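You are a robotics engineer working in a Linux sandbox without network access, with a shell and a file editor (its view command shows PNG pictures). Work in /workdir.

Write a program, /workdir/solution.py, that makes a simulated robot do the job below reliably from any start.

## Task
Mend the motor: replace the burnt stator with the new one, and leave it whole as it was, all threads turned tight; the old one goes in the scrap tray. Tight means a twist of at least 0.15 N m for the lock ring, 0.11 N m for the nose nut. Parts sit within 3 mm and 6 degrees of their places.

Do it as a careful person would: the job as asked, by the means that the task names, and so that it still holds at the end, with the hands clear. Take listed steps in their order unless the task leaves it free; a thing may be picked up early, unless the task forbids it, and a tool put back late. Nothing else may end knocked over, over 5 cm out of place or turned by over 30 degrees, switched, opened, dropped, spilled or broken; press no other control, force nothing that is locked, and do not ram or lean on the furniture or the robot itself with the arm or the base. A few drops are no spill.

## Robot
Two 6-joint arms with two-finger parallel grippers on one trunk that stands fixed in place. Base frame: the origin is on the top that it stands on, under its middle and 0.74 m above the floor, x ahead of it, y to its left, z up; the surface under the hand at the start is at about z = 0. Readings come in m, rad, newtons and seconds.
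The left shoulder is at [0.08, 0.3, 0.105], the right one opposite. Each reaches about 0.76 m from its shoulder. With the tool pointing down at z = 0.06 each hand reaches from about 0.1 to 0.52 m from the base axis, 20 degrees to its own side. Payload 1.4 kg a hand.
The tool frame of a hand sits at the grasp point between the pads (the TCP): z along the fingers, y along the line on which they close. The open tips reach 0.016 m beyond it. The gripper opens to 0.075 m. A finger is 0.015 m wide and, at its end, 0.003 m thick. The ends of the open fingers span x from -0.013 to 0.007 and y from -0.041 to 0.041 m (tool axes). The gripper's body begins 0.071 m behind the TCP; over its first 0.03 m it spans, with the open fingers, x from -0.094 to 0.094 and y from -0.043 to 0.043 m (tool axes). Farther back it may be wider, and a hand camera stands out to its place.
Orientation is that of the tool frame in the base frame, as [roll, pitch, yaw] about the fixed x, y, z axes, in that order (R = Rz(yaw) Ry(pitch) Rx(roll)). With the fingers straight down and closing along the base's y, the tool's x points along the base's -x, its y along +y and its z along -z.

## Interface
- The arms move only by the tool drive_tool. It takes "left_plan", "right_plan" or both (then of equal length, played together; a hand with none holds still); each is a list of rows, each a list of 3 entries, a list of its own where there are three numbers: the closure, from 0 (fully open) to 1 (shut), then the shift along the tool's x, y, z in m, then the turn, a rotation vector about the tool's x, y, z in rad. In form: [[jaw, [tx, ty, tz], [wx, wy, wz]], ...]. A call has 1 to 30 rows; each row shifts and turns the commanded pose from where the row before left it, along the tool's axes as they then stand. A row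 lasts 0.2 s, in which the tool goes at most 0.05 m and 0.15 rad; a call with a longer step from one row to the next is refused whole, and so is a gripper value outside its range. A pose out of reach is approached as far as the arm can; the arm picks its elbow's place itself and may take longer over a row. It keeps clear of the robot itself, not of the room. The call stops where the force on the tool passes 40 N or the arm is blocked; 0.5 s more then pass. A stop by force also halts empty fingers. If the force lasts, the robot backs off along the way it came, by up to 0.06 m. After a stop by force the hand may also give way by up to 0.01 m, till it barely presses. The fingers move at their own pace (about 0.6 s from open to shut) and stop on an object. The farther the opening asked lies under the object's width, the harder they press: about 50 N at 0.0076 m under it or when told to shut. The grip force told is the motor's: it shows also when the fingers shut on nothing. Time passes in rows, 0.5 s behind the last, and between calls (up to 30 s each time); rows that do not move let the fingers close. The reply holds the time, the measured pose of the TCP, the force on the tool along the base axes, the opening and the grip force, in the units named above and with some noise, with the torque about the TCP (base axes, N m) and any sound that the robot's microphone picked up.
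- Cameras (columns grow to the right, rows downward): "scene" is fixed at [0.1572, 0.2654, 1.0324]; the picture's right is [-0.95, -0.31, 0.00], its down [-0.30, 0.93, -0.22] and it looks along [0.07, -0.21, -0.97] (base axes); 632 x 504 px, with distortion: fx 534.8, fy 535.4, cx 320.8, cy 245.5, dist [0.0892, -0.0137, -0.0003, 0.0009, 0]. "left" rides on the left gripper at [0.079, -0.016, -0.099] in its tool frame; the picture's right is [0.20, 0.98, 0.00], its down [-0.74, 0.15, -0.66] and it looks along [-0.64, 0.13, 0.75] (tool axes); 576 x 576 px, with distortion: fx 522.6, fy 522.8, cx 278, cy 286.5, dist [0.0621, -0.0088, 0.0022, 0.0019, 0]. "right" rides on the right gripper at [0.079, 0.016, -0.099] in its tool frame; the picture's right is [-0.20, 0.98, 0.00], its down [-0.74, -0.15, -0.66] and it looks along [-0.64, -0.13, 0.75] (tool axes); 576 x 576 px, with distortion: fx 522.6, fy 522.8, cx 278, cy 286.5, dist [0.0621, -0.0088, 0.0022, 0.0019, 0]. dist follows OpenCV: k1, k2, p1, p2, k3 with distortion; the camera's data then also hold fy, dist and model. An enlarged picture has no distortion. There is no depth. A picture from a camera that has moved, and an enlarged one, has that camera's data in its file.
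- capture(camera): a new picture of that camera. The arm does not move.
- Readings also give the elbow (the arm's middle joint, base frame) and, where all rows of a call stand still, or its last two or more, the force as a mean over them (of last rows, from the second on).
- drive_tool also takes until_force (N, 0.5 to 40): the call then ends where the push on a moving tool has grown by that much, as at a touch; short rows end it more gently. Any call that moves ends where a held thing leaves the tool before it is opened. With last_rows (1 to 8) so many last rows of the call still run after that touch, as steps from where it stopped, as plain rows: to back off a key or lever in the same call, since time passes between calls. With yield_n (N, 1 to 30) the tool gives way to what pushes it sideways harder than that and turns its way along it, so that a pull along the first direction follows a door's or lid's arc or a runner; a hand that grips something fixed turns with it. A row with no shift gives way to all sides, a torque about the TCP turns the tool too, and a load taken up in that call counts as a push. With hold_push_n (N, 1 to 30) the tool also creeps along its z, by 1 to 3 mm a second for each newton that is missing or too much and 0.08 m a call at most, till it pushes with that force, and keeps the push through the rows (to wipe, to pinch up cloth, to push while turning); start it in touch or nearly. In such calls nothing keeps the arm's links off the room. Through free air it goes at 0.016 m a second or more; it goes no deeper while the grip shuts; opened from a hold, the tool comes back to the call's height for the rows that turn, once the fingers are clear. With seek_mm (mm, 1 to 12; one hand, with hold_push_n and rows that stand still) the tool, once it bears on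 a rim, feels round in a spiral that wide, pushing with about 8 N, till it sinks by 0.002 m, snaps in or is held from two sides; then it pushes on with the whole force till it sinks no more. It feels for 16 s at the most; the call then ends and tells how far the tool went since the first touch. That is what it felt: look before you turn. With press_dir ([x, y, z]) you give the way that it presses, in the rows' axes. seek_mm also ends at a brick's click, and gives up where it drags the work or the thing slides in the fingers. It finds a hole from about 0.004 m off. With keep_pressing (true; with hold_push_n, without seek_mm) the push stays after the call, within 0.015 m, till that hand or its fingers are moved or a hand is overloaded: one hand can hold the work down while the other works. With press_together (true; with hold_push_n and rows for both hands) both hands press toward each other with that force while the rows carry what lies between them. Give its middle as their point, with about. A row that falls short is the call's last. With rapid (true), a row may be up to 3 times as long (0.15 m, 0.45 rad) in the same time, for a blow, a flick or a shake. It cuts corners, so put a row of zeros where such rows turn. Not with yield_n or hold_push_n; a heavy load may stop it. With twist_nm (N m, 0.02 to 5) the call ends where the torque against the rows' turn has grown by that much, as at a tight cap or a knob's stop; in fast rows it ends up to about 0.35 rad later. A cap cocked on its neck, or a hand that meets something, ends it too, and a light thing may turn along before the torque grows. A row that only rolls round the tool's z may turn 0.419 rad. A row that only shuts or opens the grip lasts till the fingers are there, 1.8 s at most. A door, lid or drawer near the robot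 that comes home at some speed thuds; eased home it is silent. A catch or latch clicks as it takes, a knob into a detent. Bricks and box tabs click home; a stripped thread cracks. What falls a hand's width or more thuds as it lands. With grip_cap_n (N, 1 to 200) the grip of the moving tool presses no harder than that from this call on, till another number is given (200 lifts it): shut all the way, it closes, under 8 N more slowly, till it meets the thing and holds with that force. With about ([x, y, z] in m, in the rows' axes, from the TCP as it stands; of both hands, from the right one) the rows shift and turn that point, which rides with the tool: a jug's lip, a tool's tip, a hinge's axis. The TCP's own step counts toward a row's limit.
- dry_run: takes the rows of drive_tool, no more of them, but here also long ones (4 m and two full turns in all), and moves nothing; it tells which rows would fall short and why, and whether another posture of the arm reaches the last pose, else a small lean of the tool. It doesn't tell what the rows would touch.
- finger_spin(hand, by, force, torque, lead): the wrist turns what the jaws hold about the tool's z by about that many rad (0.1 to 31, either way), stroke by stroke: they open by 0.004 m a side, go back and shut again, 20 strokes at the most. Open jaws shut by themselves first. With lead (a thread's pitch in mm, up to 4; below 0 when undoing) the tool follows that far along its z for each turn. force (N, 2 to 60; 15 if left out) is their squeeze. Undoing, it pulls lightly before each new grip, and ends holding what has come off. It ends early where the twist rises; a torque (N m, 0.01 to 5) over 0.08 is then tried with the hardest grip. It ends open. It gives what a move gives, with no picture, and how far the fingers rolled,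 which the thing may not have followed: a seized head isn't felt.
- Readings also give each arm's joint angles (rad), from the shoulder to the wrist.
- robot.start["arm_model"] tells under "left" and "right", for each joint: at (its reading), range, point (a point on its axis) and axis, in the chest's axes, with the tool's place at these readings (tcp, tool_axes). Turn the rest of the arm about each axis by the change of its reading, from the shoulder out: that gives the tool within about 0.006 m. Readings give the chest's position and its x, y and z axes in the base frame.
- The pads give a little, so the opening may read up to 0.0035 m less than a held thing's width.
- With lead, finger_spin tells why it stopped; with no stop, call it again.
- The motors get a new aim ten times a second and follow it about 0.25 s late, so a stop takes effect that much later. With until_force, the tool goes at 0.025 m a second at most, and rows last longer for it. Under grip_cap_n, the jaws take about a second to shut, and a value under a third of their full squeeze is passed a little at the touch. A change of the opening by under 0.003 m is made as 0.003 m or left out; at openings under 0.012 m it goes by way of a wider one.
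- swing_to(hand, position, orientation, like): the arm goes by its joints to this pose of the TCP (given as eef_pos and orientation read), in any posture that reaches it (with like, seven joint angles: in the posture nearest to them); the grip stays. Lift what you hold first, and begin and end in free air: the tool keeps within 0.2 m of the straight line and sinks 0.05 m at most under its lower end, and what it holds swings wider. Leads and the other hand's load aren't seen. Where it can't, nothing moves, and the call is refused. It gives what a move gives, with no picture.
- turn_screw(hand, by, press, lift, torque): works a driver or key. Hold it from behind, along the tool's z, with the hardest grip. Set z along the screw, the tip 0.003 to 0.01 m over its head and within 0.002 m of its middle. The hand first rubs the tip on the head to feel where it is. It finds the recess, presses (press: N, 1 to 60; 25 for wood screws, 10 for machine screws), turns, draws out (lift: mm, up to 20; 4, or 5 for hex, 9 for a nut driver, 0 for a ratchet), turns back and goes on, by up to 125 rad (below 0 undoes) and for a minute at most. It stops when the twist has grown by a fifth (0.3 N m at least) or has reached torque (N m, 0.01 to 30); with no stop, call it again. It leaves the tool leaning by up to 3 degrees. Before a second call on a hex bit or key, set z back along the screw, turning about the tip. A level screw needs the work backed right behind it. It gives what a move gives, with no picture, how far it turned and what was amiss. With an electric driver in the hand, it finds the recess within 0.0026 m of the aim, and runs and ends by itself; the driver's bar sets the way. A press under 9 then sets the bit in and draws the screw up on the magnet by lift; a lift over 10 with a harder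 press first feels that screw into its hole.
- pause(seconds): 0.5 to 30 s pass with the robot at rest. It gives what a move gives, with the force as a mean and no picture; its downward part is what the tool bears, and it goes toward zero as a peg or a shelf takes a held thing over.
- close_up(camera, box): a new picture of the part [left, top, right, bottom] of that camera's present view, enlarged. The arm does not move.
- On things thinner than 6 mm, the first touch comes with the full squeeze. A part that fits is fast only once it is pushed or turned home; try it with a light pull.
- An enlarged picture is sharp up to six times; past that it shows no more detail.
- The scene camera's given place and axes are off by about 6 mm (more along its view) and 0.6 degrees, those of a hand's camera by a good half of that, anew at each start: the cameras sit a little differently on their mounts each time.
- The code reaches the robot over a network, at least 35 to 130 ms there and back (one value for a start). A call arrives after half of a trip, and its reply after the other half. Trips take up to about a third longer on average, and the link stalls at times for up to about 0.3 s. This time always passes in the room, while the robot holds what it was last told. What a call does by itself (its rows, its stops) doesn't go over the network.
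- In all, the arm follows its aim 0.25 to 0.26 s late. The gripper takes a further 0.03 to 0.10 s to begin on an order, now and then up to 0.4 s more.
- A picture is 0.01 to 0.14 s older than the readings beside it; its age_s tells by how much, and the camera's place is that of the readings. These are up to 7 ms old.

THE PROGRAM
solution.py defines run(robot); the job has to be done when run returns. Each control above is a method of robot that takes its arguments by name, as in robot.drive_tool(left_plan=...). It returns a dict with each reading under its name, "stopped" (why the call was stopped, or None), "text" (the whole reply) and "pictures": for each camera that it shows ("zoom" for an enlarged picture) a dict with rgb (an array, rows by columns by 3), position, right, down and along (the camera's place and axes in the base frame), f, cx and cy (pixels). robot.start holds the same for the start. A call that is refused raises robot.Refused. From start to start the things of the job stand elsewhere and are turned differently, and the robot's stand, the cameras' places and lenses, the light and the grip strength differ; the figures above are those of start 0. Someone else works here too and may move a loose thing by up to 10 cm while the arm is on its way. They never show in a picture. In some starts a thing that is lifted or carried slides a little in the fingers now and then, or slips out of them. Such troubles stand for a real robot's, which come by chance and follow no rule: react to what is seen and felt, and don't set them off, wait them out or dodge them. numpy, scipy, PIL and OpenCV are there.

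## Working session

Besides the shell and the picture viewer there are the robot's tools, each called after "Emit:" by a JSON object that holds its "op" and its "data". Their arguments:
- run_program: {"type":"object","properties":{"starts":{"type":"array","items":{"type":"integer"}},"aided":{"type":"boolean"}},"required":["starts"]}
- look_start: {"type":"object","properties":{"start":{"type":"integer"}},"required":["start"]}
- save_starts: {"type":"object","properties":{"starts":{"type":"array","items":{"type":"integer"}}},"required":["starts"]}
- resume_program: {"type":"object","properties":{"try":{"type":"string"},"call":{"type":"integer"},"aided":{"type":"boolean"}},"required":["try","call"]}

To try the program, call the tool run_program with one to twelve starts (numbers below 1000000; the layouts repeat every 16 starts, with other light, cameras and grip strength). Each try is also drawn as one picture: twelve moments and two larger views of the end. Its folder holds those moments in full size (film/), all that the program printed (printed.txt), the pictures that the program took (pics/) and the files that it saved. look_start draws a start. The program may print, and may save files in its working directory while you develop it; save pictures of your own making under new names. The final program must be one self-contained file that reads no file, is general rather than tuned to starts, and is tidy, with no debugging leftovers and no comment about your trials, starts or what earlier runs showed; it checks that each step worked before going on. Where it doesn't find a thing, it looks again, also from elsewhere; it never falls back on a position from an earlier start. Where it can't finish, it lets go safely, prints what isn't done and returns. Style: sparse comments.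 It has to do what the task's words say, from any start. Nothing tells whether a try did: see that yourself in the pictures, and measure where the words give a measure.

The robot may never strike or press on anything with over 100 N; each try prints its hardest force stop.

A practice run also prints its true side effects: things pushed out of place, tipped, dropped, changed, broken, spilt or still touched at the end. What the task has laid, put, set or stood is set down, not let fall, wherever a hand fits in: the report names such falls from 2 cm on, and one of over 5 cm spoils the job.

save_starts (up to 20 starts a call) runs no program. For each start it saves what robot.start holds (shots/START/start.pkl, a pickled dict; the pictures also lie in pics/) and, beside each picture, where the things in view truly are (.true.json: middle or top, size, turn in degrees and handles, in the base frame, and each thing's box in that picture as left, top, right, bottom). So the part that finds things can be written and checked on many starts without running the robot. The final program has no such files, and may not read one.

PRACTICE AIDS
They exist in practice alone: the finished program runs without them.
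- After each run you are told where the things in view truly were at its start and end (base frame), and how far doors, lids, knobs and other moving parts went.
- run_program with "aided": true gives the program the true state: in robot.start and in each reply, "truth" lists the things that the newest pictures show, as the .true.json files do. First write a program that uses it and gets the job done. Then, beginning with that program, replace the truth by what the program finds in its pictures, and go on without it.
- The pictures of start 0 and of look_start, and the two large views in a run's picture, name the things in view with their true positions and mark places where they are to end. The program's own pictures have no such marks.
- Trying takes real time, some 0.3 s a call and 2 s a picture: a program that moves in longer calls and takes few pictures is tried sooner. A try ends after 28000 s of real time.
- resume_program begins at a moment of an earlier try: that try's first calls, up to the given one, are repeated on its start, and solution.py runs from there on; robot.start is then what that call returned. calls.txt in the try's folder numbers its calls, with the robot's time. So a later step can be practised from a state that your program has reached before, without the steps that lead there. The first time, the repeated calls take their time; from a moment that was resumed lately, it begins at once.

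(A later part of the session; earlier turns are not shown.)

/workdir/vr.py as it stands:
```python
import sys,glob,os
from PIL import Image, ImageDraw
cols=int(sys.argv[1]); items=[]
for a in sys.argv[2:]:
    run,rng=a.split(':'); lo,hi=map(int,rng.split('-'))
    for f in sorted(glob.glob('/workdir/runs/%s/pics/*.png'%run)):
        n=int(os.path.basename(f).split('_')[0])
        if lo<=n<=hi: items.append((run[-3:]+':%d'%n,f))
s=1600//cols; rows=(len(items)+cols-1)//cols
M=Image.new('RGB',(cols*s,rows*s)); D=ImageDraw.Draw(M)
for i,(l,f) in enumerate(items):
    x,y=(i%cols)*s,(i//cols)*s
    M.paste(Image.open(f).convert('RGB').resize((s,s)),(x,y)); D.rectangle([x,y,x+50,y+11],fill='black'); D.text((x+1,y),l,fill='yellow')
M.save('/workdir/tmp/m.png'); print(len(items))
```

View /workdir/tmp/m.png

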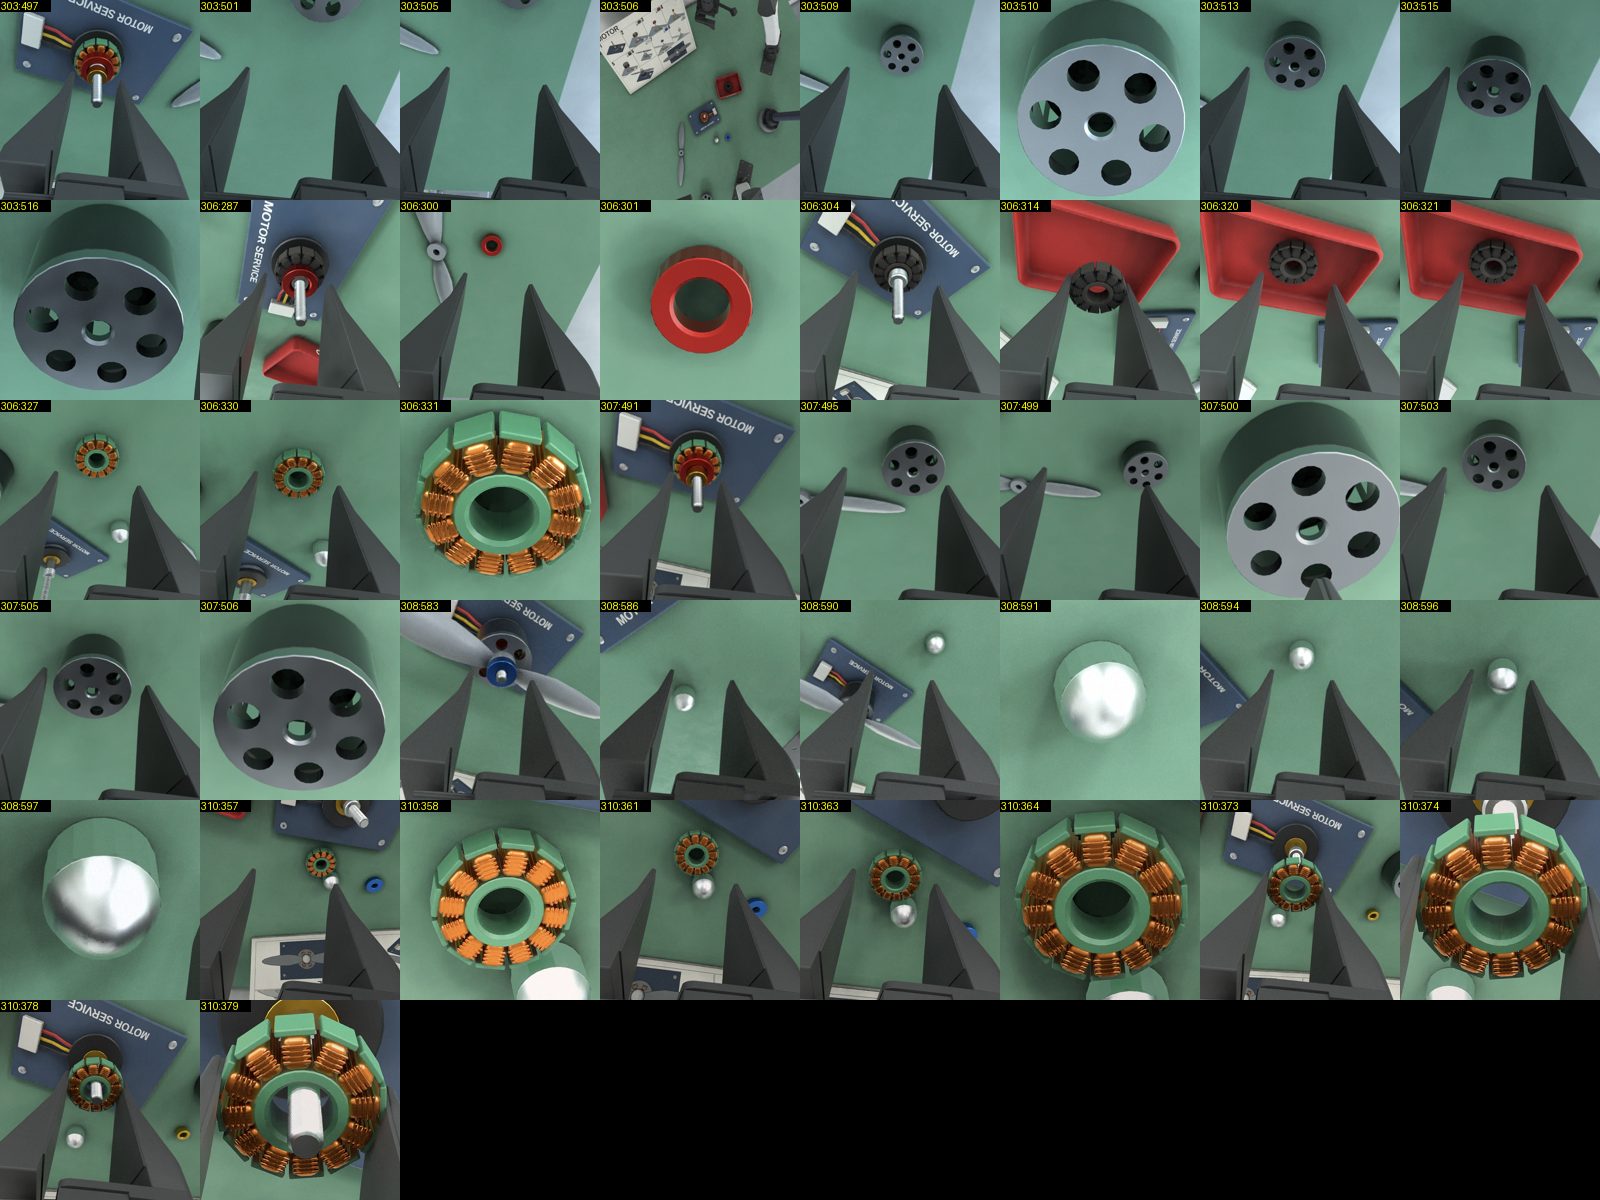

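```bash
cd /workdir && sed -n 286,303p runs/043_start306/calls.txt | tr '\n' ';'; echo; grep -n dry_run runs/043_start302/calls.txt | cut -d: -f1 | tr '\n' ' ' | cut -c1-500; echo; python3 vr.py 8 043_start311:41-531
```

```text
286 416.8 s dry_run;287 417.0 s dry_run;288 417.2 s dry_run;289 421.2 s drive_tool;290 421.4 s capture;291 422.4 s drive_tool;292 422.5 s capture;293 422.8 s close_up;294 424.1 s drive_tool;295 425.0 s drive_tool;296 425.8 s drive_tool;297 426.6 s drive_tool;298 428.3 s drive_tool;299 429.3 s drive_tool;300 432.2 s drive_tool;301 433.0 s drive_tool;302 433.1 s capture;303 433.5 s close_up;
2 5 8 11 14 17 20 23 26 29 32 128 146 164 183 202 258 277 288 289 290 291 292 293 294 295 296 297 298 299 300 301 302 303 304 305 306 307 308 309 310 311 312 313 314 315 316 317 318 319 320 321 322 323 324 325 326 327 328 329 330 331 332 333 334 335 336 337 338 339 340 341 342 343 344 345 346 347 348 349 350 351 352 353 354 355 356 357 358 359 360 361 362 363 364 365 366 367 368 369 370 371 372 373 374 375 376 377 378 379 380 381 382 383 384 385 386 387 388 389 390 391 392 393 394 395 396 397 39

67
```

View /workdir/tmp/m.png

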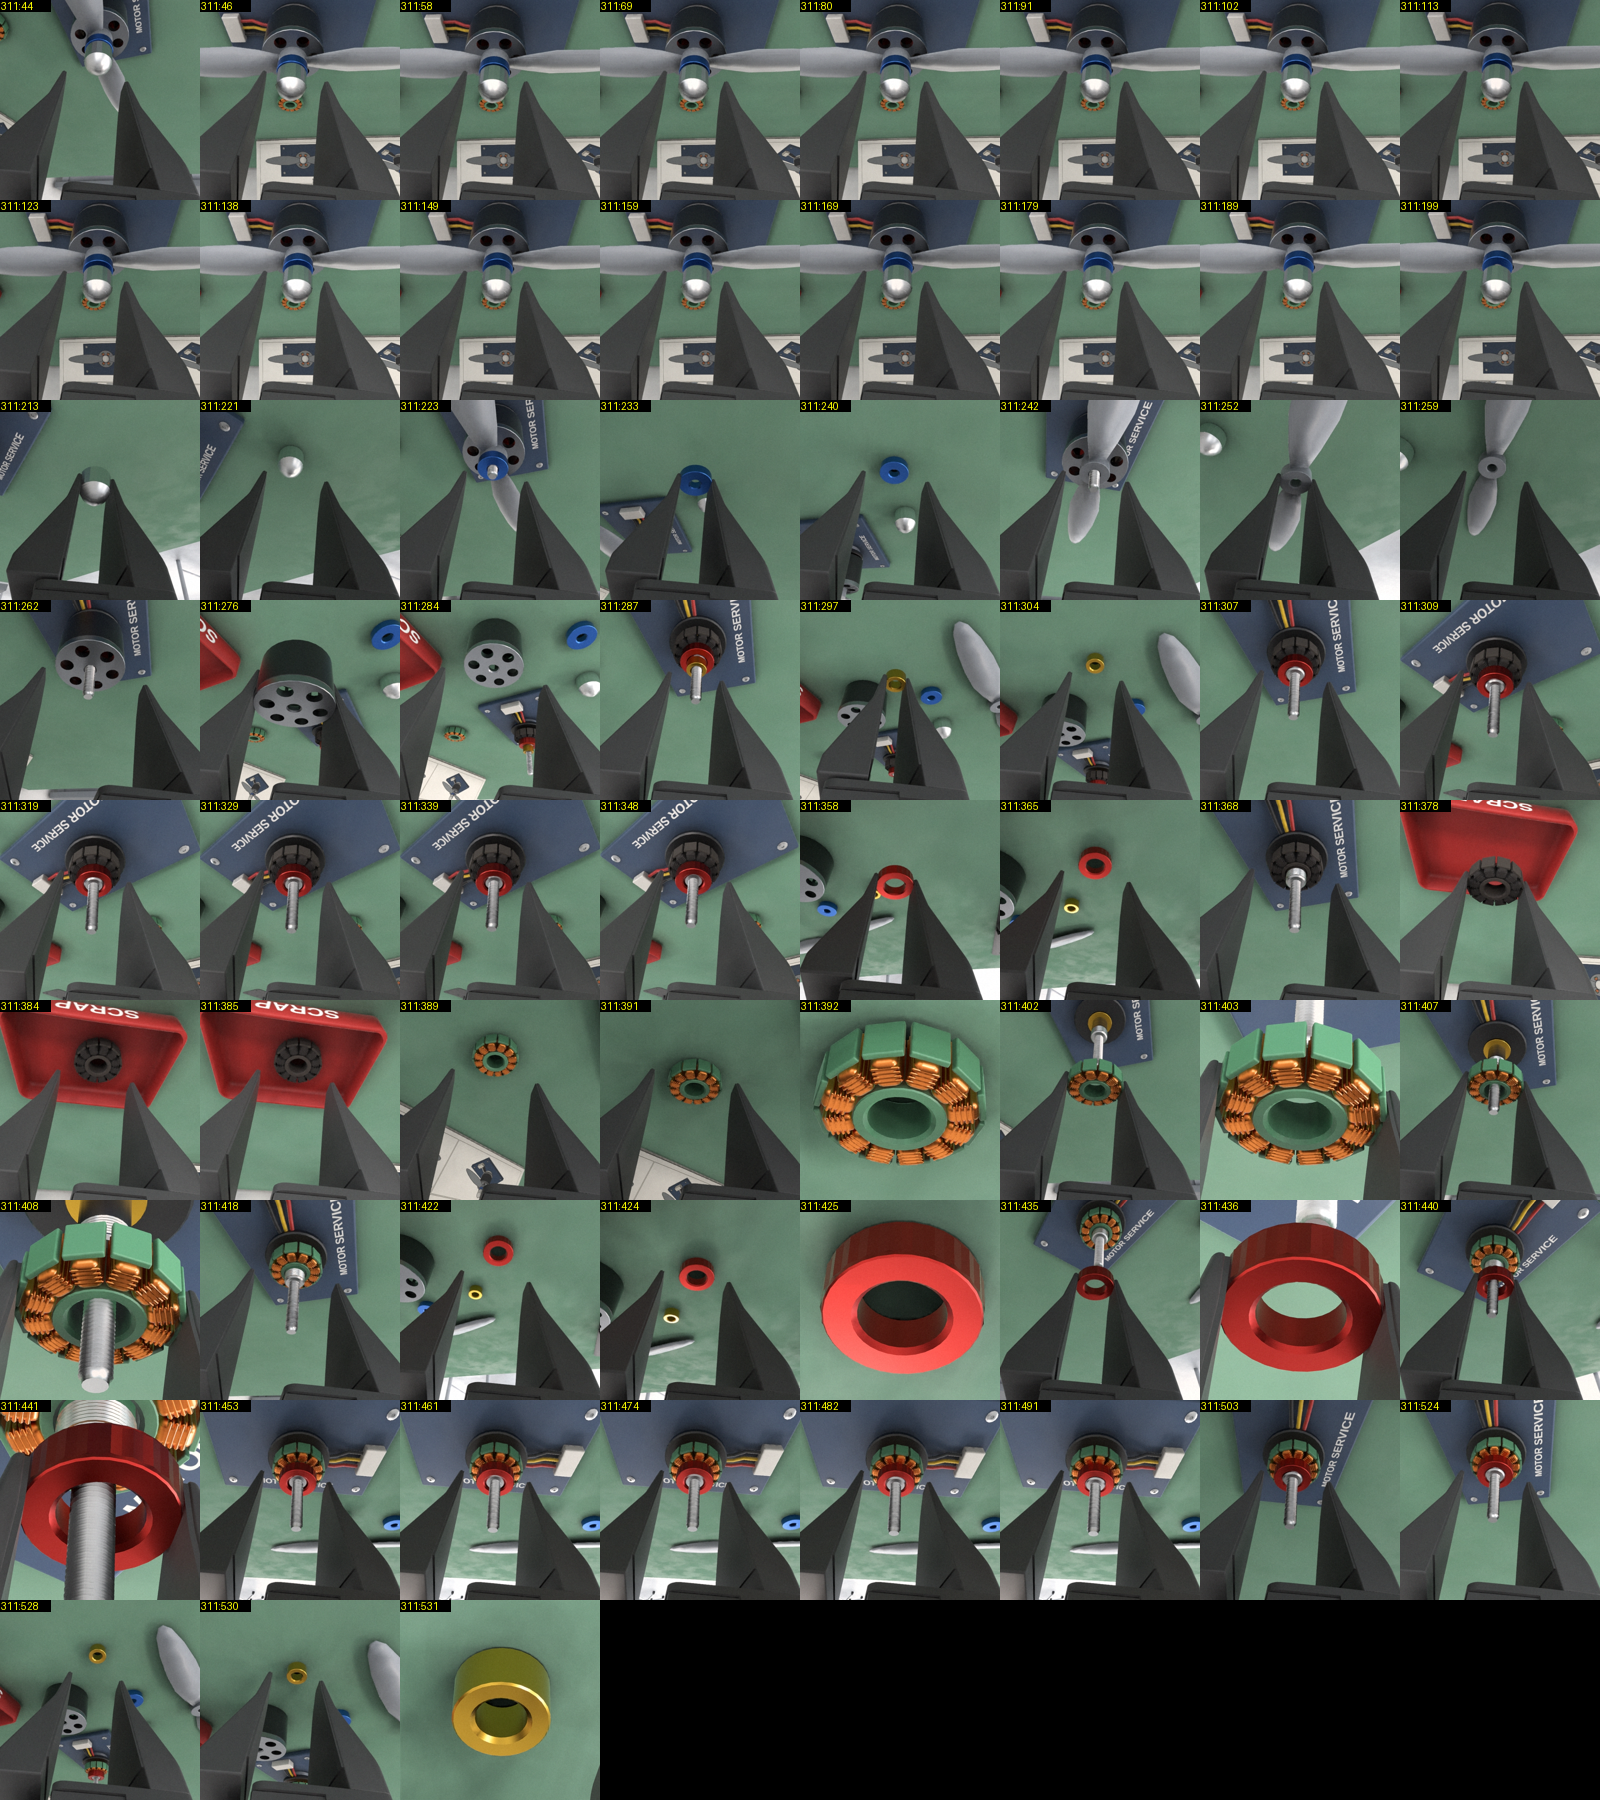

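```bash
cd /workdir && grep -n close_up runs/043_start306/calls.txt | cut -d: -f1 | tr '\n' ' '; echo; sed -n 248,268p runs/043_start306/calls.txt | tr '\n' ';'; echo; sed -n 283,290p runs/043_start302/calls.txt | tr '\n' ';'; sed -n 464,480p runs/043_start302/calls.txt | tr '\n' ';'; python3 vr.py 8 043_start306:240-304 043_start302:270-530; sed -n 1575,1668p solution.py
```

```text
35 265 293 303 308 328 338 343 415 425 444 454 459 477 487 503 513 528 538 
248 365.3 s drive_tool;249 366.1 s drive_tool;250 367.2 s drive_tool;251 371.2 s drive_tool;252 371.5 s capture;253 372.4 s drive_tool;254 373.3 s drive_tool;255 374.3 s drive_tool;256 380.6 s drive_tool;257 381.7 s drive_tool;258 383.3 s drive_tool;259 383.9 s dry_run;260 387.4 s drive_tool;261 388.7 s drive_tool;262 388.9 s dry_run;263 392.9 s drive_tool;264 393.1 s capture;265 393.4 s close_up;266 394.7 s drive_tool;267 397.8 s drive_tool;268 398.0 s capture;
283 414.6 s drive_tool;284 415.6 s drive_tool;285 415.7 s capture;286 416.0 s capture;287 417.4 s drive_tool;288 417.6 s dry_run;289 417.8 s dry_run;290 417.9 s dry_run;464 450.0 s dry_run;465 450.2 s dry_run;466 450.4 s dry_run;467 450.6 s dry_run;468 450.7 s dry_run;469 450.9 s dry_run;470 451.1 s dry_run;471 451.3 s dry_run;472 451.5 s dry_run;473 456.4 s drive_tool;474 456.5 s capture;475 457.7 s drive_tool;476 457.8 s capture;477 458.1 s close_up;478 459.4 s drive_tool;479 460.2 s drive_tool;480 461.1 s drive_tool;23
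                # By its ends, a part that has rolled against something can be brought out into the open.
                yield cost + 10, tool, yaw, lean, shallow
            elif abs(askew) < 0.4 and abs(wrap(hand_yaw(tool) - yaw)) < 0.1:
                yield cost + (0 if upright else 6 * upward + 3 * abs(askew)), tool, yaw, lean, shallow

    def pick(self, kind, leans):
        """Take a loose part with one of the leans, which come with their costs. False if no grip is possible."""
        hand, bench = self.hand, self.bench
        pose = bench.places[kind]
        if PROPELLER in bench.stack and bench.under_blades(kind, middle(kind, pose)):
            return False
        options = sorted(self.table_grips(kind, pose, leans), key=first)
        if abs(hand.width - opening(kind)) > 3 * MM:
            hand.open(opening(kind))
        least = -2 * MM if leans is ANY_LEAN else 2 * MM
        tool = self.choose((option[1] for option in options), opening(kind), kind, lowest(kind, pose), least=least)
        if tool is None:
            return False
        grip = next(option[2:] for option in options if option[1] is tool)
        for rise, go in ((APPROACH, hand.travel), (0.012, hand.move)):
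            go(backed(tool, rise))
            view, centre = hand.look(), middle(kind, pose)
            seen = bench.sight(kind, view, centre[:2], 0.02)
            if seen is None or abs(seen[:3, 2] @ pose[:3, 2]) < 0.9 or norm(middle(kind, seen) - centre) > 15 * MM:
                # A part that has just been found again in its place may only show badly from here.
                if not self.unmoved:
                    raise Mishap('the %s is not where it was' % kind.name)
                seen = pose
            if rise < 0.02:
                match, sharp = self.closely(kind, view, seen)
                seen = sharp if match > 0.3 else seen
            pose = bench.note(kind, seen)
            tool = pick_pose(kind, pose, *grip)
        self.unmoved = False
        hand.come_down(tool, (6 * MM, 2.5 * MM, 0))
        hand.shut(kind, bench.as_gripped(kind, pose, hand.pose), FIRM)
        del bench.places[kind]
        self.lift_clear(kind, pose)
        return True

    def lift_clear(self, kind, pose):
        """Raise the part just gripped, and draw it away from anything that stands close by."""
        hand, floor = self.hand, lowest(kind, pose)
        points = np.vstack([apply(hand.pose, hand_points(hand.width)), apply(pose, kind.hull)])
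        steps = (UP + np.vstack([0 * X, circle(8)])) * 12 * MM
        hand.shift(max(steps, key=lambda d: min(self.bench.clearance(points + d, floor=floor), 12 * MM)), step=0.01)

    def rest_pose(self, xy, floor, yaw, lean):
        """Tool pose at which the held part, or else a fingertip, just touches the floor at xy."""
        hand = self.hand
        tool = hand_down((0, 0), 0, yaw, lean)
        low = min(lowest(hand.held, tool @ hand.hold), apply(tool, FINGER[:, 0])[:, 2].min() + 0.5 * MM)
        return shifted(tool, np.r_[xy - middle(hand.held, tool @ hand.hold)[:2], floor - low])

    def park(self, kind):
        """Stand the held part on bare mat. If it cannot be righted yet, lay it so that the next grip can."""
        hand = self.hand
        lean = next(lean for lean in hand.lean - np.sign(hand.lean) * np.arange(3) * np.pi / 2 if abs(lean) < 1.2)
        rolls = (-1.5, 1.5) if abs(hand.lean) > 0.65 else ROLLS[::2]
        for most in (0.9, 0.8, 0.73, 0.65, 0.58, 0.5, 0.25):
            spots = self.bench.free_spots(kind, rolls, hand.stance(hand.pose)[3])
            poses = (self.rest_pose(xy, 0, yaw, np.clip(lean, -most, most)) for xy, yaw in spots)
            tool = self.choose(poses, opening(kind))
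            if tool is not None:
                break
        else:
            raise Trouble('there is no room for the ' + kind.name)
        hand.travel(backed(tool, APPROACH))
        if not self.bench.still_bare(hand.look(), kind, tool @ hand.hold):
            raise Mishap('something lies in the way')
        self.set_down(kind, tool, opening(kind))

    def scrap(self, kind):
        hand, bench = self.hand, self.bench
        width, lean = 2 * kind.radius + 12 * MM, wrap(hand.lean, np.pi / 2)
        options = sorted((abs(tip) + 0.1 * abs(roll), roll, tip) for roll in ROLLS for tip in np.arange(-2, 3) * 0.15)
        if bench.tray is None:
            self.search(TRAY)
        for _ in range(4):
            xy = bench.tray[:2, 3]
            poses = (self.rest_pose(xy, TRAY_FLOOR, hand.azimuth(xy) + roll, lean + tip) for _, roll, tip in options)
            tool = self.choose(poses, width)
            if tool is None:
                raise Trouble('the scrap tray is out of reach')
            hand.travel(backed(tool, APPROACH))
            tray = bench.sight(TRAY, hand.look(), xy, 0.03)
            if tray is None:
                self.search(TRAY, xy)
                continue
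            bench.tray = tray
            if norm(tray[:2, 3] - xy) < 7 * MM:
                break
        else:
            raise Mishap('the scrap tray is not where it was')
```

View /workdir/tmp/m.png

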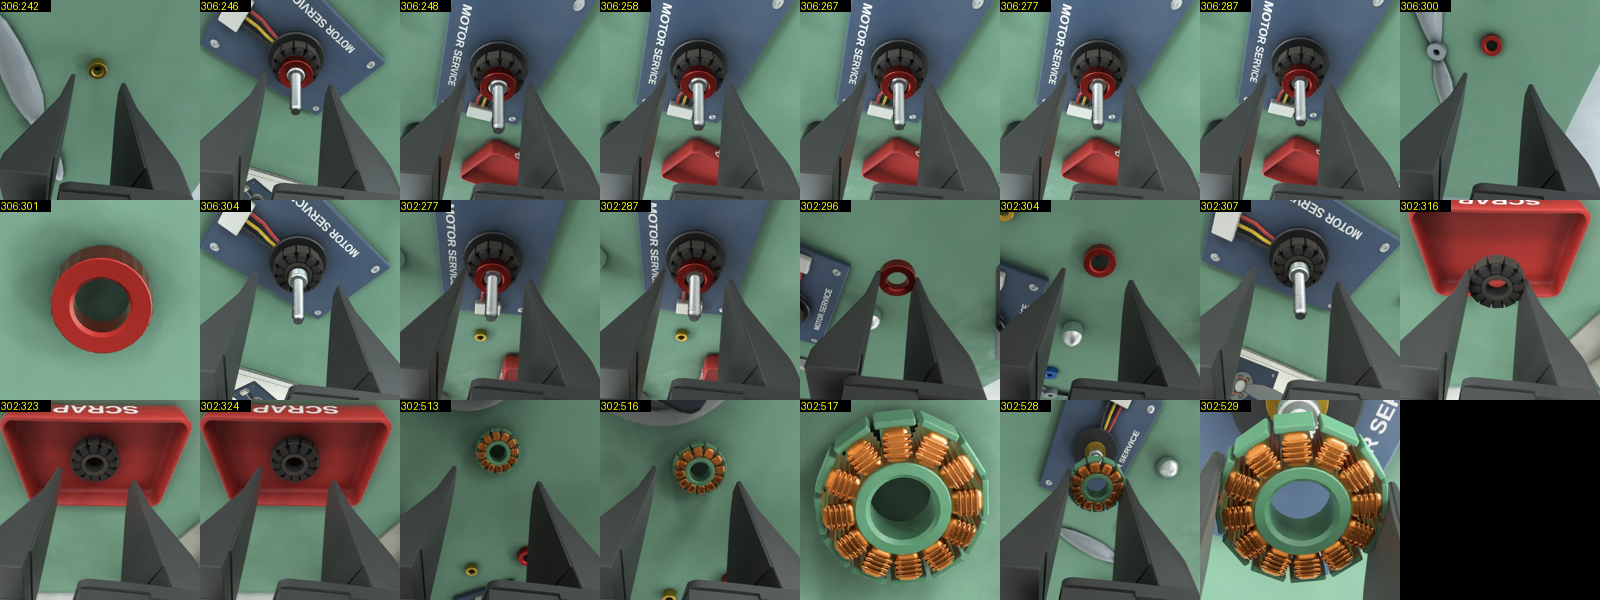

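Emit:
{"op": "run_program", "data": {"starts": [312,313,314,315,4101,4102,4103,4104,52345,52346,777771,777772], "aided": false}}

```text
start 312: the program ran to its end; ended at 913 s after 646 calls; force stops 0; side effects: none; picture: runs/044_start312/film.png
truly, at the start (base frame, m): new stator middle [0.188, 0.022, 0.007], turned -106.0 degrees; rotor bell middle [0.325, 0.099, 0.041], turned -135.0 degrees; long propeller middle [0.325, 0.099, 0.065], turned -135.0 degrees; propeller washer middle [0.325, 0.099, 0.074], turned -135.0 degrees; lock ring middle [0.325, 0.099, 0.04], turned -135.0 degrees; nose nut middle [0.325, 0.099, 0.091], turned -135.0 degrees; burnt stator middle [0.325, 0.099, 0.029], turned -135.0 degrees; scrap tray top [0.219, -0.12, 0.004], turned -135.0 degrees; scrap tray middle [0.219, -0.12, 0.013], turned -135.0 degrees; leaflet middle [0.579, -0.121, 0.133], turned -137.0 degrees
truly, at the end (base frame, m): new stator middle [0.326, 0.099, 0.029], turned -78.0 degrees; rotor bell middle [0.325, 0.099, 0.041], turned -49.0 degrees; long propeller middle [0.325, 0.099, 0.065], turned -137.0 degrees; propeller washer middle [0.326, 0.099, 0.074], turned -137.0 degrees; lock ring middle [0.325, 0.099, 0.04], turned -22.0 degrees; nose nut middle [0.325, 0.099, 0.091], turned -38.0 degrees; burnt stator middle [0.219, -0.119, 0.011], turned -146.0 degrees; scrap tray top [0.219, -0.12, 0.004], turned -135.0 degrees; scrap tray middle [0.219, -0.12, 0.013], turned -135.0 degrees; leaflet middle [0.579, -0.121, 0.133], turned -137.0 degrees

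start 313: the program ran to its end; ended at 901 s after 667 calls; force stops 0; side effects: none; picture: runs/044_start313/film.png
truly, at the start (base frame, m): new stator middle [0.399, 0.135, 0.007], turned -145.0 degrees; rotor bell middle [0.29, 0.134, 0.041], turned -135.0 degrees; long propeller middle [0.29, 0.134, 0.065], turned -135.0 degrees; propeller washer middle [0.29, 0.134, 0.074], turned -135.0 degrees; nose nut middle [0.29, 0.134, 0.091], turned -135.0 degrees; burnt stator middle [0.29, 0.134, 0.029], turned -135.0 degrees; scrap tray top [0.184, -0.085, 0.004], turned -135.0 degrees; leaflet middle [0.464, -0.159, 0.133], turned -123.0 degrees; scrap tray middle [0.184, -0.085, 0.013], turned -135.0 degrees
truly, at the end (base frame, m): new stator middle [0.29, 0.134, 0.029], turned -155.0 degrees; rotor bell middle [0.29, 0.135, 0.041], turned -139.0 degrees; long propeller middle [0.289, 0.134, 0.065], turned -134.0 degrees; propeller washer middle [0.29, 0.135, 0.074], turned -139.0 degrees; lock ring middle [0.29, 0.134, 0.04], turned -125.0 degrees; nose nut middle [0.29, 0.134, 0.091], turned -47.0 degrees; burnt stator middle [0.187, -0.08, 0.011], turned -164.0 degrees; scrap tray top [0.184, -0.085, 0.004], turned -135.0 degrees; leaflet middle [0.464, -0.159, 0.133], turned -123.0 degrees; scrap tray middle [0.184, -0.085, 0.013], turned -135.0 degrees

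start 314: the program ran to its end; ended at 924 s after 652 calls; force stops 0; side effects: none; picture: runs/044_start314/film.png
truly, at the start (base frame, m): new stator middle [0.332, 0.006, 0.007], turned 94.0 degrees; rotor bell middle [0.29, 0.134, 0.041], turned -135.0 degrees; long propeller middle [0.29, 0.134, 0.065], turned -135.0 degrees; propeller washer middle [0.29, 0.134, 0.074], turned -135.0 degrees; nose nut middle [0.29, 0.134, 0.091], turned -135.0 degrees; scrap tray top [0.184, -0.085, 0.004], turned -135.0 degrees; leaflet middle [0.528, -0.07, 0.133], turned -147.0 degrees; scrap tray middle [0.184, -0.085, 0.013], turned -135.0 degrees
truly, at the end (base frame, m): new stator middle [0.29, 0.134, 0.029], turned 38.0 degrees; rotor bell middle [0.29, 0.134, 0.041], turned -137.0 degrees; long propeller middle [0.29, 0.134, 0.065], turned -134.0 degrees; propeller washer middle [0.29, 0.134, 0.074], turned -172.0 degrees; lock ring middle [0.29, 0.134, 0.04], turned -122.0 degrees; nose nut middle [0.29, 0.134, 0.091], turned -46.0 degrees; burnt stator middle [0.183, -0.093, 0.011], turned -163.0 degrees; scrap tray top [0.184, -0.085, 0.004], turned -135.0 degrees; leaflet middle [0.528, -0.07, 0.133], turned -147.0 degrees; scrap tray middle [0.184, -0.085, 0.013], turned -135.0 degrees

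start 315: the program ran to its end; ended at 864 s after 646 calls; force stops 0; side effects: none; picture: runs/044_start315/film.png
truly, at the start (base frame, m): new stator middle [0.168, -0.03, 0.007], turned -83.0 degrees; rotor bell middle [0.325, 0.099, 0.041], turned -135.0 degrees; long propeller middle [0.325, 0.099, 0.065], turned -135.0 degrees; propeller washer middle [0.325, 0.099, 0.074], turned -135.0 degrees; nose nut middle [0.325, 0.099, 0.091], turned -135.0 degrees; scrap tray top [0.219, -0.12, 0.004], turned -135.0 degrees; scrap tray middle [0.219, -0.12, 0.013], turned -135.0 degrees; leaflet middle [0.586, 0.026, 0.133], turned -123.0 degrees
truly, at the end (base frame, m): new stator middle [0.325, 0.099, 0.029], turned -48.0 degrees; rotor bell middle [0.326, 0.099, 0.041], turned -137.0 degrees; long propeller middle [0.325, 0.099, 0.065], turned -134.0 degrees; propeller washer middle [0.326, 0.099, 0.074], turned -147.0 degrees; lock ring middle [0.325, 0.099, 0.04], turned -123.0 degrees; nose nut middle [0.325, 0.099, 0.091], turned -45.0 degrees; burnt stator middle [0.225, -0.12, 0.011], turned -150.0 degrees; scrap tray top [0.219, -0.12, 0.004], turned -135.0 degrees; scrap tray middle [0.219, -0.12, 0.013], turned -135.0 degrees; leaflet middle [0.586, 0.026, 0.133], turned -123.0 degrees

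start 4101: the program ran to its end; ended at 904 s after 643 calls; force stops 0; side effects: none; picture: runs/044_start4101/film.png
truly, at the start (base frame, m): new stator middle [0.122, 0.021, 0.007], turned 151.0 degrees; rotor bell middle [0.361, 0.205, 0.041], turned -135.0 degrees; long propeller middle [0.361, 0.205, 0.065], turned -135.0 degrees; propeller washer middle [0.361, 0.205, 0.074], turned -135.0 degrees; nose nut middle [0.361, 0.205, 0.091], turned -135.0 degrees; scrap tray top [0.255, -0.014, 0.004], turned -135.0 degrees; leaflet middle [0.611, 0.046, 0.133], turned -148.0 degrees; scrap tray middle [0.255, -0.014, 0.013], turned -135.0 degrees
truly, at the end (base frame, m): new stator middle [0.36, 0.205, 0.029], turned -150.0 degrees; rotor bell middle [0.361, 0.205, 0.041], turned -134.0 degrees; long propeller middle [0.361, 0.205, 0.065], turned -135.0 degrees; propeller washer middle [0.361, 0.205, 0.074], turned -126.0 degrees; lock ring middle [0.361, 0.205, 0.04], turned -124.0 degrees; nose nut middle [0.361, 0.205, 0.091], turned -70.0 degrees; burnt stator middle [0.248, -0.01, 0.011], turned -165.0 degrees; scrap tray top [0.255, -0.014, 0.004], turned -135.0 degrees; scrap tray middle [0.255, -0.014, 0.013], turned -135.0 degrees; leaflet middle [0.611, 0.046, 0.133], turned -148.0 degrees

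start 4102: the program ran to its end; ended at 867 s after 639 calls; force stops 0; side effects: none; picture: runs/044_start4102/film.png
truly, at the start (base frame, m): new stator middle [0.269, 0.049, 0.007], turned 134.0 degrees; rotor bell middle [0.255, 0.17, 0.041], turned -135.0 degrees; long propeller middle [0.255, 0.17, 0.065], turned -135.0 degrees; propeller washer middle [0.255, 0.17, 0.074], turned -135.0 degrees; nose nut middle [0.255, 0.17, 0.091], turned -135.0 degrees; burnt stator middle [0.255, 0.17, 0.029], turned -135.0 degrees; scrap tray top [0.13, 0.092, 0.004], turned 126.0 degrees; leaflet middle [0.568, 0.04, 0.133], turned -120.0 degrees; scrap tray middle [0.13, 0.092, 0.013], turned 126.0 degrees
truly, at the end (base frame, m): new stator middle [0.255, 0.169, 0.029], turned 150.0 degrees; rotor bell middle [0.255, 0.169, 0.041], turned -136.0 degrees; long propeller middle [0.254, 0.17, 0.065], turned -134.0 degrees; propeller washer middle [0.255, 0.17, 0.074], turned 144.0 degrees; lock ring middle [0.255, 0.17, 0.04], turned -126.0 degrees; nose nut middle [0.255, 0.17, 0.091], turned -55.0 degrees; burnt stator middle [0.136, 0.098, 0.011], turned 120.0 degrees; scrap tray top [0.13, 0.092, 0.004], turned 126.0 degrees; scrap tray middle [0.13, 0.092, 0.013], turned 126.0 degrees; leaflet middle [0.568, 0.04, 0.133], turned -120.0 degrees

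start 4103: the program ran to its end; ended at 1028 s after 777 calls; force stops 0; side effects: none; picture: runs/044_start4103/film.png
truly, at the start (base frame, m): new stator middle [0.433, -0.046, 0.007], turned 9.0 degrees; rotor bell middle [0.45, 0.09, 0.041], turned 180.0 degrees; long propeller middle [0.45, 0.09, 0.065], turned -180.0 degrees; propeller washer middle [0.45, 0.09, 0.074], turned -180.0 degrees; lock ring middle [0.45, 0.09, 0.04], turned -180.0 degrees; nose nut middle [0.45, 0.09, 0.091], turned 180.0 degrees; burnt stator middle [0.45, 0.09, 0.029], turned -180.0 degrees; scrap tray top [0.22, 0.01, 0.004], turned -180.0 degrees; leaflet middle [0.557, -0.281, 0.133], turned -175.0 degrees; scrap tray middle [0.22, 0.01, 0.013], turned -180.0 degrees
truly, at the end (base frame, m): new stator middle [0.45, 0.09, 0.029], turned 24.0 degrees; rotor bell middle [0.45, 0.09, 0.041], turned 179.0 degrees; long propeller middle [0.45, 0.09, 0.065], turned -179.0 degrees; propeller washer middle [0.45, 0.09, 0.074], turned 163.0 degrees; lock ring middle [0.45, 0.09, 0.04], turned 128.0 degrees; nose nut middle [0.45, 0.09, 0.091], turned -36.0 degrees; burnt stator middle [0.223, 0.014, 0.011], turned 137.0 degrees; scrap tray top [0.22, 0.01, 0.004], turned 180.0 degrees; leaflet middle [0.557, -0.281, 0.133], turned -175.0 degrees; scrap tray middle [0.22, 0.01, 0.013], turned 180.0 degrees

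start 4104: the program ran to its end; ended at 909 s after 676 calls; force stops 0; side effects: none; picture: runs/044_start4104/film.png
truly, at the start (base frame, m): new stator middle [0.188, 0.022, 0.007], turned -106.0 degrees; rotor bell middle [0.325, 0.099, 0.041], turned -135.0 degrees; long propeller middle [0.325, 0.099, 0.065], turned -135.0 degrees; propeller washer middle [0.325, 0.099, 0.074], turned -135.0 degrees; nose nut middle [0.325, 0.099, 0.091], turned -135.0 degrees; burnt stator middle [0.325, 0.099, 0.029], turned -135.0 degrees; scrap tray top [0.219, -0.12, 0.004], turned -135.0 degrees; scrap tray middle [0.219, -0.12, 0.013], turned -135.0 degrees; leaflet middle [0.579, -0.121, 0.133], turned -137.0 degrees
truly, at the end (base frame, m): new stator middle [0.325, 0.099, 0.029], turned -78.0 degrees; rotor bell middle [0.326, 0.099, 0.041], turned -49.0 degrees; long propeller middle [0.325, 0.098, 0.065], turned -134.0 degrees; propeller washer middle [0.325, 0.099, 0.074], turned -137.0 degrees; lock ring middle [0.325, 0.099, 0.04], turned -125.0 degrees; nose nut middle [0.325, 0.099, 0.091], turned -38.0 degrees; burnt stator middle [0.22, -0.114, 0.011], turned -146.0 degrees; scrap tray top [0.219, -0.12, 0.004], turned -135.0 degrees; scrap tray middle [0.219, -0.12, 0.013], turned -135.0 degrees; leaflet middle [0.579, -0.121, 0.133], turned -137.0 degrees

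start 52345: the program ran to its end; ended at 859 s after 648 calls; force stops 0; side effects: none; picture: runs/044_start52345/film.png
truly, at the start (base frame, m): new stator middle [0.399, 0.135, 0.007], turned -145.0 degrees; rotor bell middle [0.29, 0.134, 0.041], turned -135.0 degrees; long propeller middle [0.29, 0.134, 0.065], turned -135.0 degrees; propeller washer middle [0.29, 0.134, 0.074], turned -135.0 degrees; nose nut middle [0.29, 0.134, 0.091], turned -135.0 degrees; scrap tray top [0.184, -0.085, 0.004], turned -135.0 degrees; leaflet middle [0.464, -0.159, 0.133], turned -123.0 degrees; scrap tray middle [0.184, -0.085, 0.013], turned -135.0 degrees
truly, at the end (base frame, m): new stator middle [0.29, 0.135, 0.029], turned -155.0 degrees; rotor bell middle [0.29, 0.135, 0.041], turned -136.0 degrees; long propeller middle [0.29, 0.134, 0.065], turned -133.0 degrees; propeller washer middle [0.29, 0.135, 0.074], turned -136.0 degrees; lock ring middle [0.29, 0.134, 0.04], turned -126.0 degrees; nose nut middle [0.29, 0.134, 0.091], turned -43.0 degrees; burnt stator middle [0.185, -0.085, 0.011], turned -162.0 degrees; scrap tray top [0.184, -0.085, 0.004], turned -135.0 degrees; leaflet middle [0.464, -0.159, 0.133], turned -123.0 degrees; scrap tray middle [0.184, -0.085, 0.013], turned -135.0 degrees

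start 52346: the program ran to its end; ended at 889 s after 654 calls; force stops 0; side effects: none; picture: runs/044_start52346/film.png
truly, at the start (base frame, m): new stator middle [0.332, 0.006, 0.007], turned 94.0 degrees; rotor bell middle [0.29, 0.134, 0.041], turned -135.0 degrees; long propeller middle [0.29, 0.134, 0.065], turned -135.0 degrees; propeller washer middle [0.29, 0.134, 0.074], turned -135.0 degrees; lock ring middle [0.29, 0.134, 0.04], turned -135.0 degrees; nose nut middle [0.29, 0.134, 0.091], turned -135.0 degrees; burnt stator middle [0.29, 0.134, 0.029], turned -135.0 degrees; scrap tray top [0.184, -0.085, 0.004], turned -135.0 degrees; leaflet middle [0.528, -0.07, 0.133], turned -147.0 degrees; scrap tray middle [0.184, -0.085, 0.013], turned -135.0 degrees
truly, at the end (base frame, m): new stator middle [0.29, 0.134, 0.029], turned 38.0 degrees; rotor bell middle [0.29, 0.134, 0.041], turned -137.0 degrees; long propeller middle [0.289, 0.135, 0.065], turned -135.0 degrees; propeller washer middle [0.29, 0.134, 0.074], turned -135.0 degrees; lock ring middle [0.29, 0.134, 0.04], turned -123.0 degrees; nose nut middle [0.29, 0.134, 0.091], turned -44.0 degrees; burnt stator middle [0.184, -0.085, 0.011], turned -150.0 degrees; scrap tray top [0.184, -0.085, 0.004], turned -135.0 degrees; leaflet middle [0.528, -0.07, 0.133], turned -147.0 degrees; scrap tray middle [0.184, -0.085, 0.013], turned -135.0 degrees

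start 777771: the program ran to its end; ended at 896 s after 670 calls; force stops 0; side effects: none; picture: runs/044_start777771/film.png
truly, at the start (base frame, m): new stator middle [0.168, -0.03, 0.007], turned -83.0 degrees; rotor bell middle [0.325, 0.099, 0.041], turned -135.0 degrees; long propeller middle [0.325, 0.099, 0.065], turned -135.0 degrees; propeller washer middle [0.325, 0.099, 0.074], turned -135.0 degrees; nose nut middle [0.325, 0.099, 0.091], turned -135.0 degrees; scrap tray top [0.219, -0.12, 0.004], turned -135.0 degrees; scrap tray middle [0.219, -0.12, 0.013], turned -135.0 degrees; leaflet middle [0.586, 0.026, 0.133], turned -123.0 degrees
truly, at the end (base frame, m): new stator middle [0.325, 0.099, 0.029], turned -49.0 degrees; rotor bell middle [0.325, 0.099, 0.041], turned -140.0 degrees; long propeller middle [0.325, 0.099, 0.065], turned -134.0 degrees; propeller washer middle [0.325, 0.099, 0.074], turned -138.0 degrees; lock ring middle [0.325, 0.099, 0.04], turned -126.0 degrees; nose nut middle [0.325, 0.099, 0.091], turned -45.0 degrees; burnt stator middle [0.225, -0.121, 0.011], turned -147.0 degrees; scrap tray top [0.219, -0.12, 0.004], turned -135.0 degrees; scrap tray middle [0.219, -0.12, 0.013], turned -135.0 degrees; leaflet middle [0.586, 0.026, 0.133], turned -123.0 degrees

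start 777772: the program ran to its end; ended at 903 s after 652 calls; force stops 0; side effects: none; picture: runs/044_start777772/film.png
truly, at the start (base frame, m): new stator middle [0.437, 0.031, 0.007], turned 36.0 degrees; rotor bell middle [0.361, 0.134, 0.041], turned -135.0 degrees; long propeller middle [0.361, 0.134, 0.065], turned -135.0 degrees; propeller washer middle [0.361, 0.134, 0.074], turned -135.0 degrees; nose nut middle [0.361, 0.134, 0.091], turned -135.0 degrees; burnt stator middle [0.361, 0.134, 0.029], turned -135.0 degrees; scrap tray top [0.235, -0.044, 0.004], turned -59.0 degrees; leaflet middle [0.598, -0.192, 0.133], turned -134.0 degrees; scrap tray middle [0.235, -0.044, 0.013], turned -59.0 degrees
truly, at the end (base frame, m): new stator middle [0.361, 0.134, 0.029], turned 44.0 degrees; rotor bell middle [0.36, 0.134, 0.041], turned -47.0 degrees; long propeller middle [0.36, 0.134, 0.065], turned -136.0 degrees; propeller washer middle [0.361, 0.134, 0.074], turned -141.0 degrees; lock ring middle [0.361, 0.134, 0.04], turned -136.0 degrees; nose nut middle [0.361, 0.134, 0.091], turned -68.0 degrees; burnt stator middle [0.24, -0.049, 0.011], turned 124.0 degrees; scrap tray top [0.235, -0.044, 0.004], turned -59.0 degrees; leaflet middle [0.598, -0.192, 0.133], turned -134.0 degrees; scrap tray middle [0.235, -0.044, 0.013], turned -59.0 degrees
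```

```bash
cd /workdir; for d in runs/044_*; do echo "$(basename $d) printed $(wc -c < $d/printed.txt) calls $(wc -l < $d/calls.txt) dry $(grep -c dry_run $d/calls.txt) scene $(ls $d/pics | grep -c scene.png) left $(ls $d/pics | grep -c left.png) zoom: $(ls $d/pics | grep zoom.png | cut -d_ -f1 | tr '\n' ' ')"; done; python3 vr.py 8 044_start312:235-470
```

```text
044_start312 printed 0 calls 646 dry 26 scene 2 left 96 zoom: 040 329 356 366 372 389 400 405 471 482 500 511 516 533 544 561 571 587 597 
044_start313 printed 0 calls 667 dry 27 scene 2 left 99 zoom: 040 337 347 352 371 382 387 474 480 490 510 520 525 545 555 573 583 598 609 
044_start314 printed 0 calls 652 dry 28 scene 3 left 99 zoom: 040 334 345 350 369 379 384 458 468 487 497 502 521 531 554 560 570 585 596 
044_start315 printed 0 calls 646 dry 25 scene 2 left 96 zoom: 039 332 343 348 367 377 382 457 468 486 496 501 520 530 548 558 576 586 
044_start4101 printed 0 calls 643 dry 27 scene 2 left 98 zoom: 040 331 342 347 365 375 380 457 468 486 496 502 520 530 551 557 567 583 593 
044_start4102 printed 0 calls 639 dry 27 scene 2 left 98 zoom: 039 330 340 345 362 373 378 449 459 479 489 494 514 524 544 551 561 576 587 
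044_start4103 printed 0 calls 777 dry 25 scene 2 left 106 zoom: 040 431 442 447 466 476 481 559 569 586 597 602 619 630 646 656 672 682 
044_start4104 printed 0 calls 676 dry 25 scene 2 left 98 zoom: 040 337 348 353 371 381 386 402 407 488 499 518 528 534 551 561 579 589 604 615 
044_start52345 printed 0 calls 648 dry 25 scene 2 left 96 zoom: 040 337 347 352 371 382 387 465 475 495 505 510 530 540 557 568 583 593 
044_start52346 printed 0 calls 654 dry 25 scene 2 left 96 zoom: 040 343 354 359 379 389 394 468 478 497 507 512 532 542 559 569 585 596 
044_start777771 printed 0 calls 670 dry 27 scene 2 left 98 zoom: 040 347 357 362 381 392 397 476 486 507 513 523 528 548 558 576 586 602 613 
044_start777772 printed 0 calls 652 dry 26 scene 2 left 96 zoom: 040 337 347 353 371 382 387 467 477 497 507 512 531 541 558 568 583 594 
41
```

View /workdir/tmp/m.png

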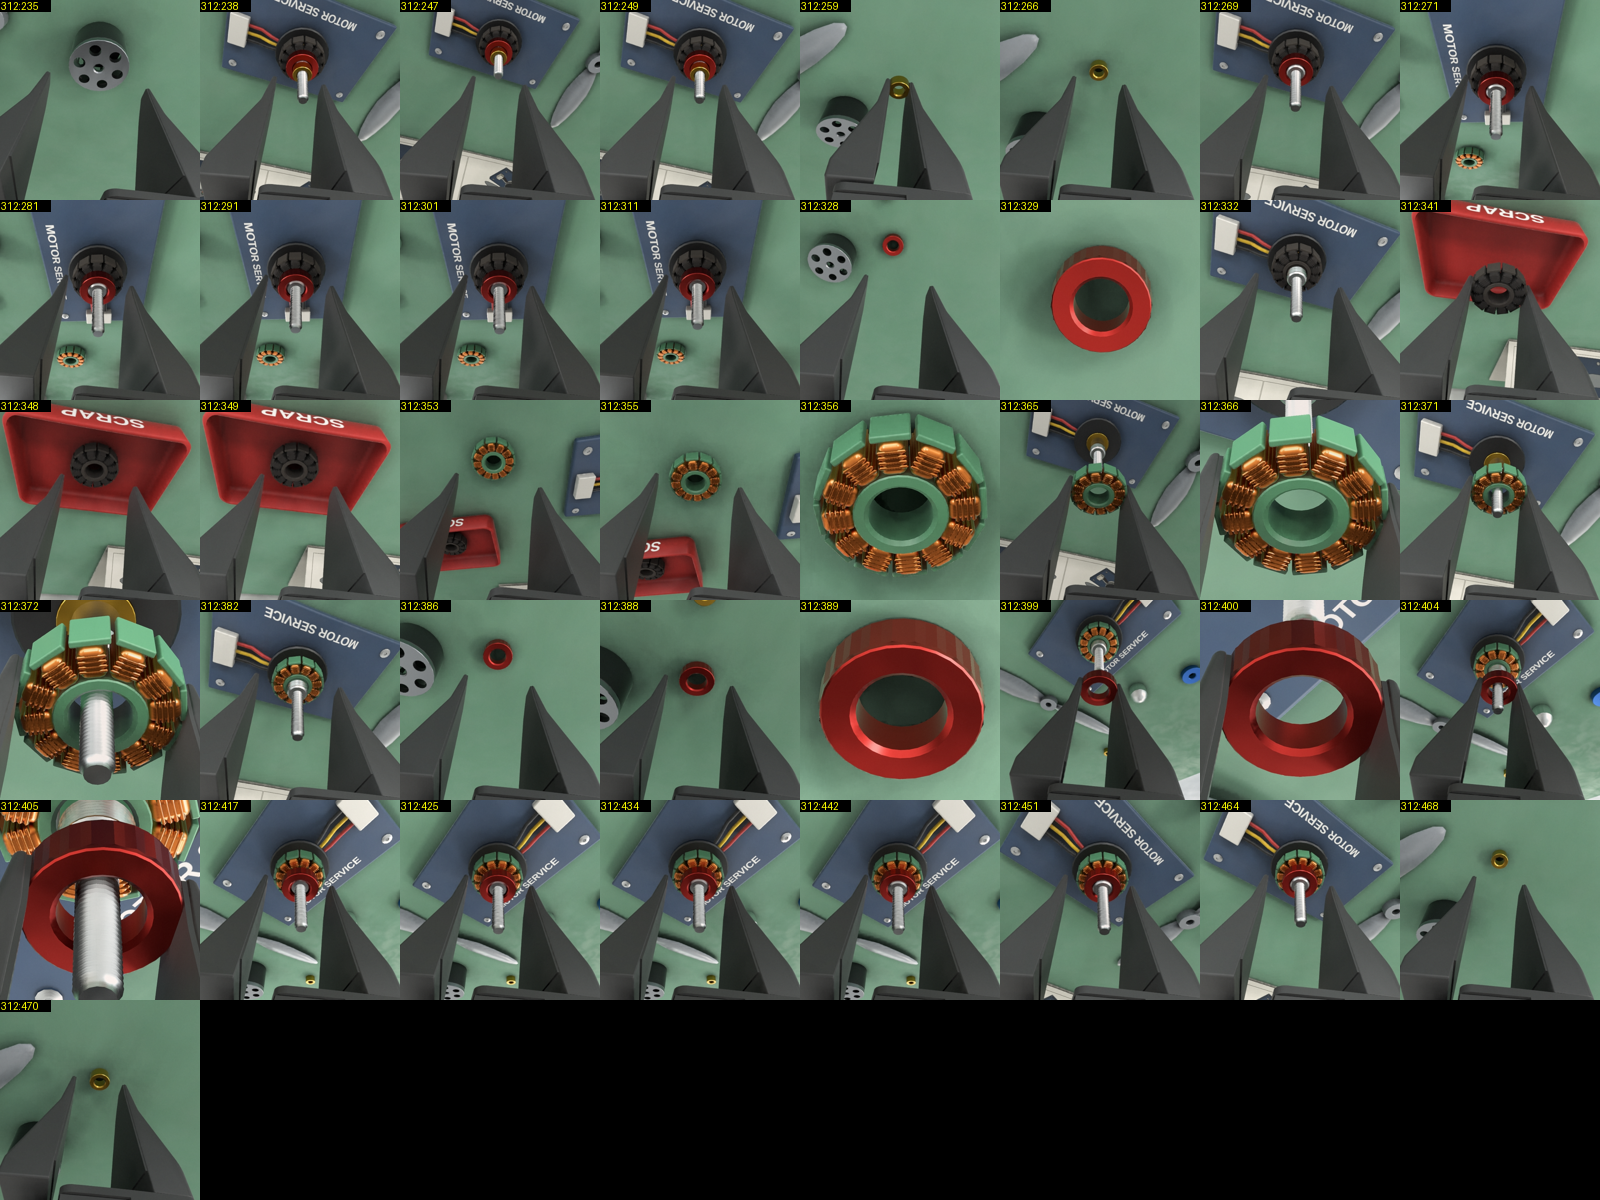

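```bash
cd /workdir && python3 vr.py 10 044_start313:460-480 044_start314:538-560 044_start4101:537-557 044_start4102:530-551 044_start4104:364-410 044_start777771:494-513 044_start4103:205-345
```

```text
69
```

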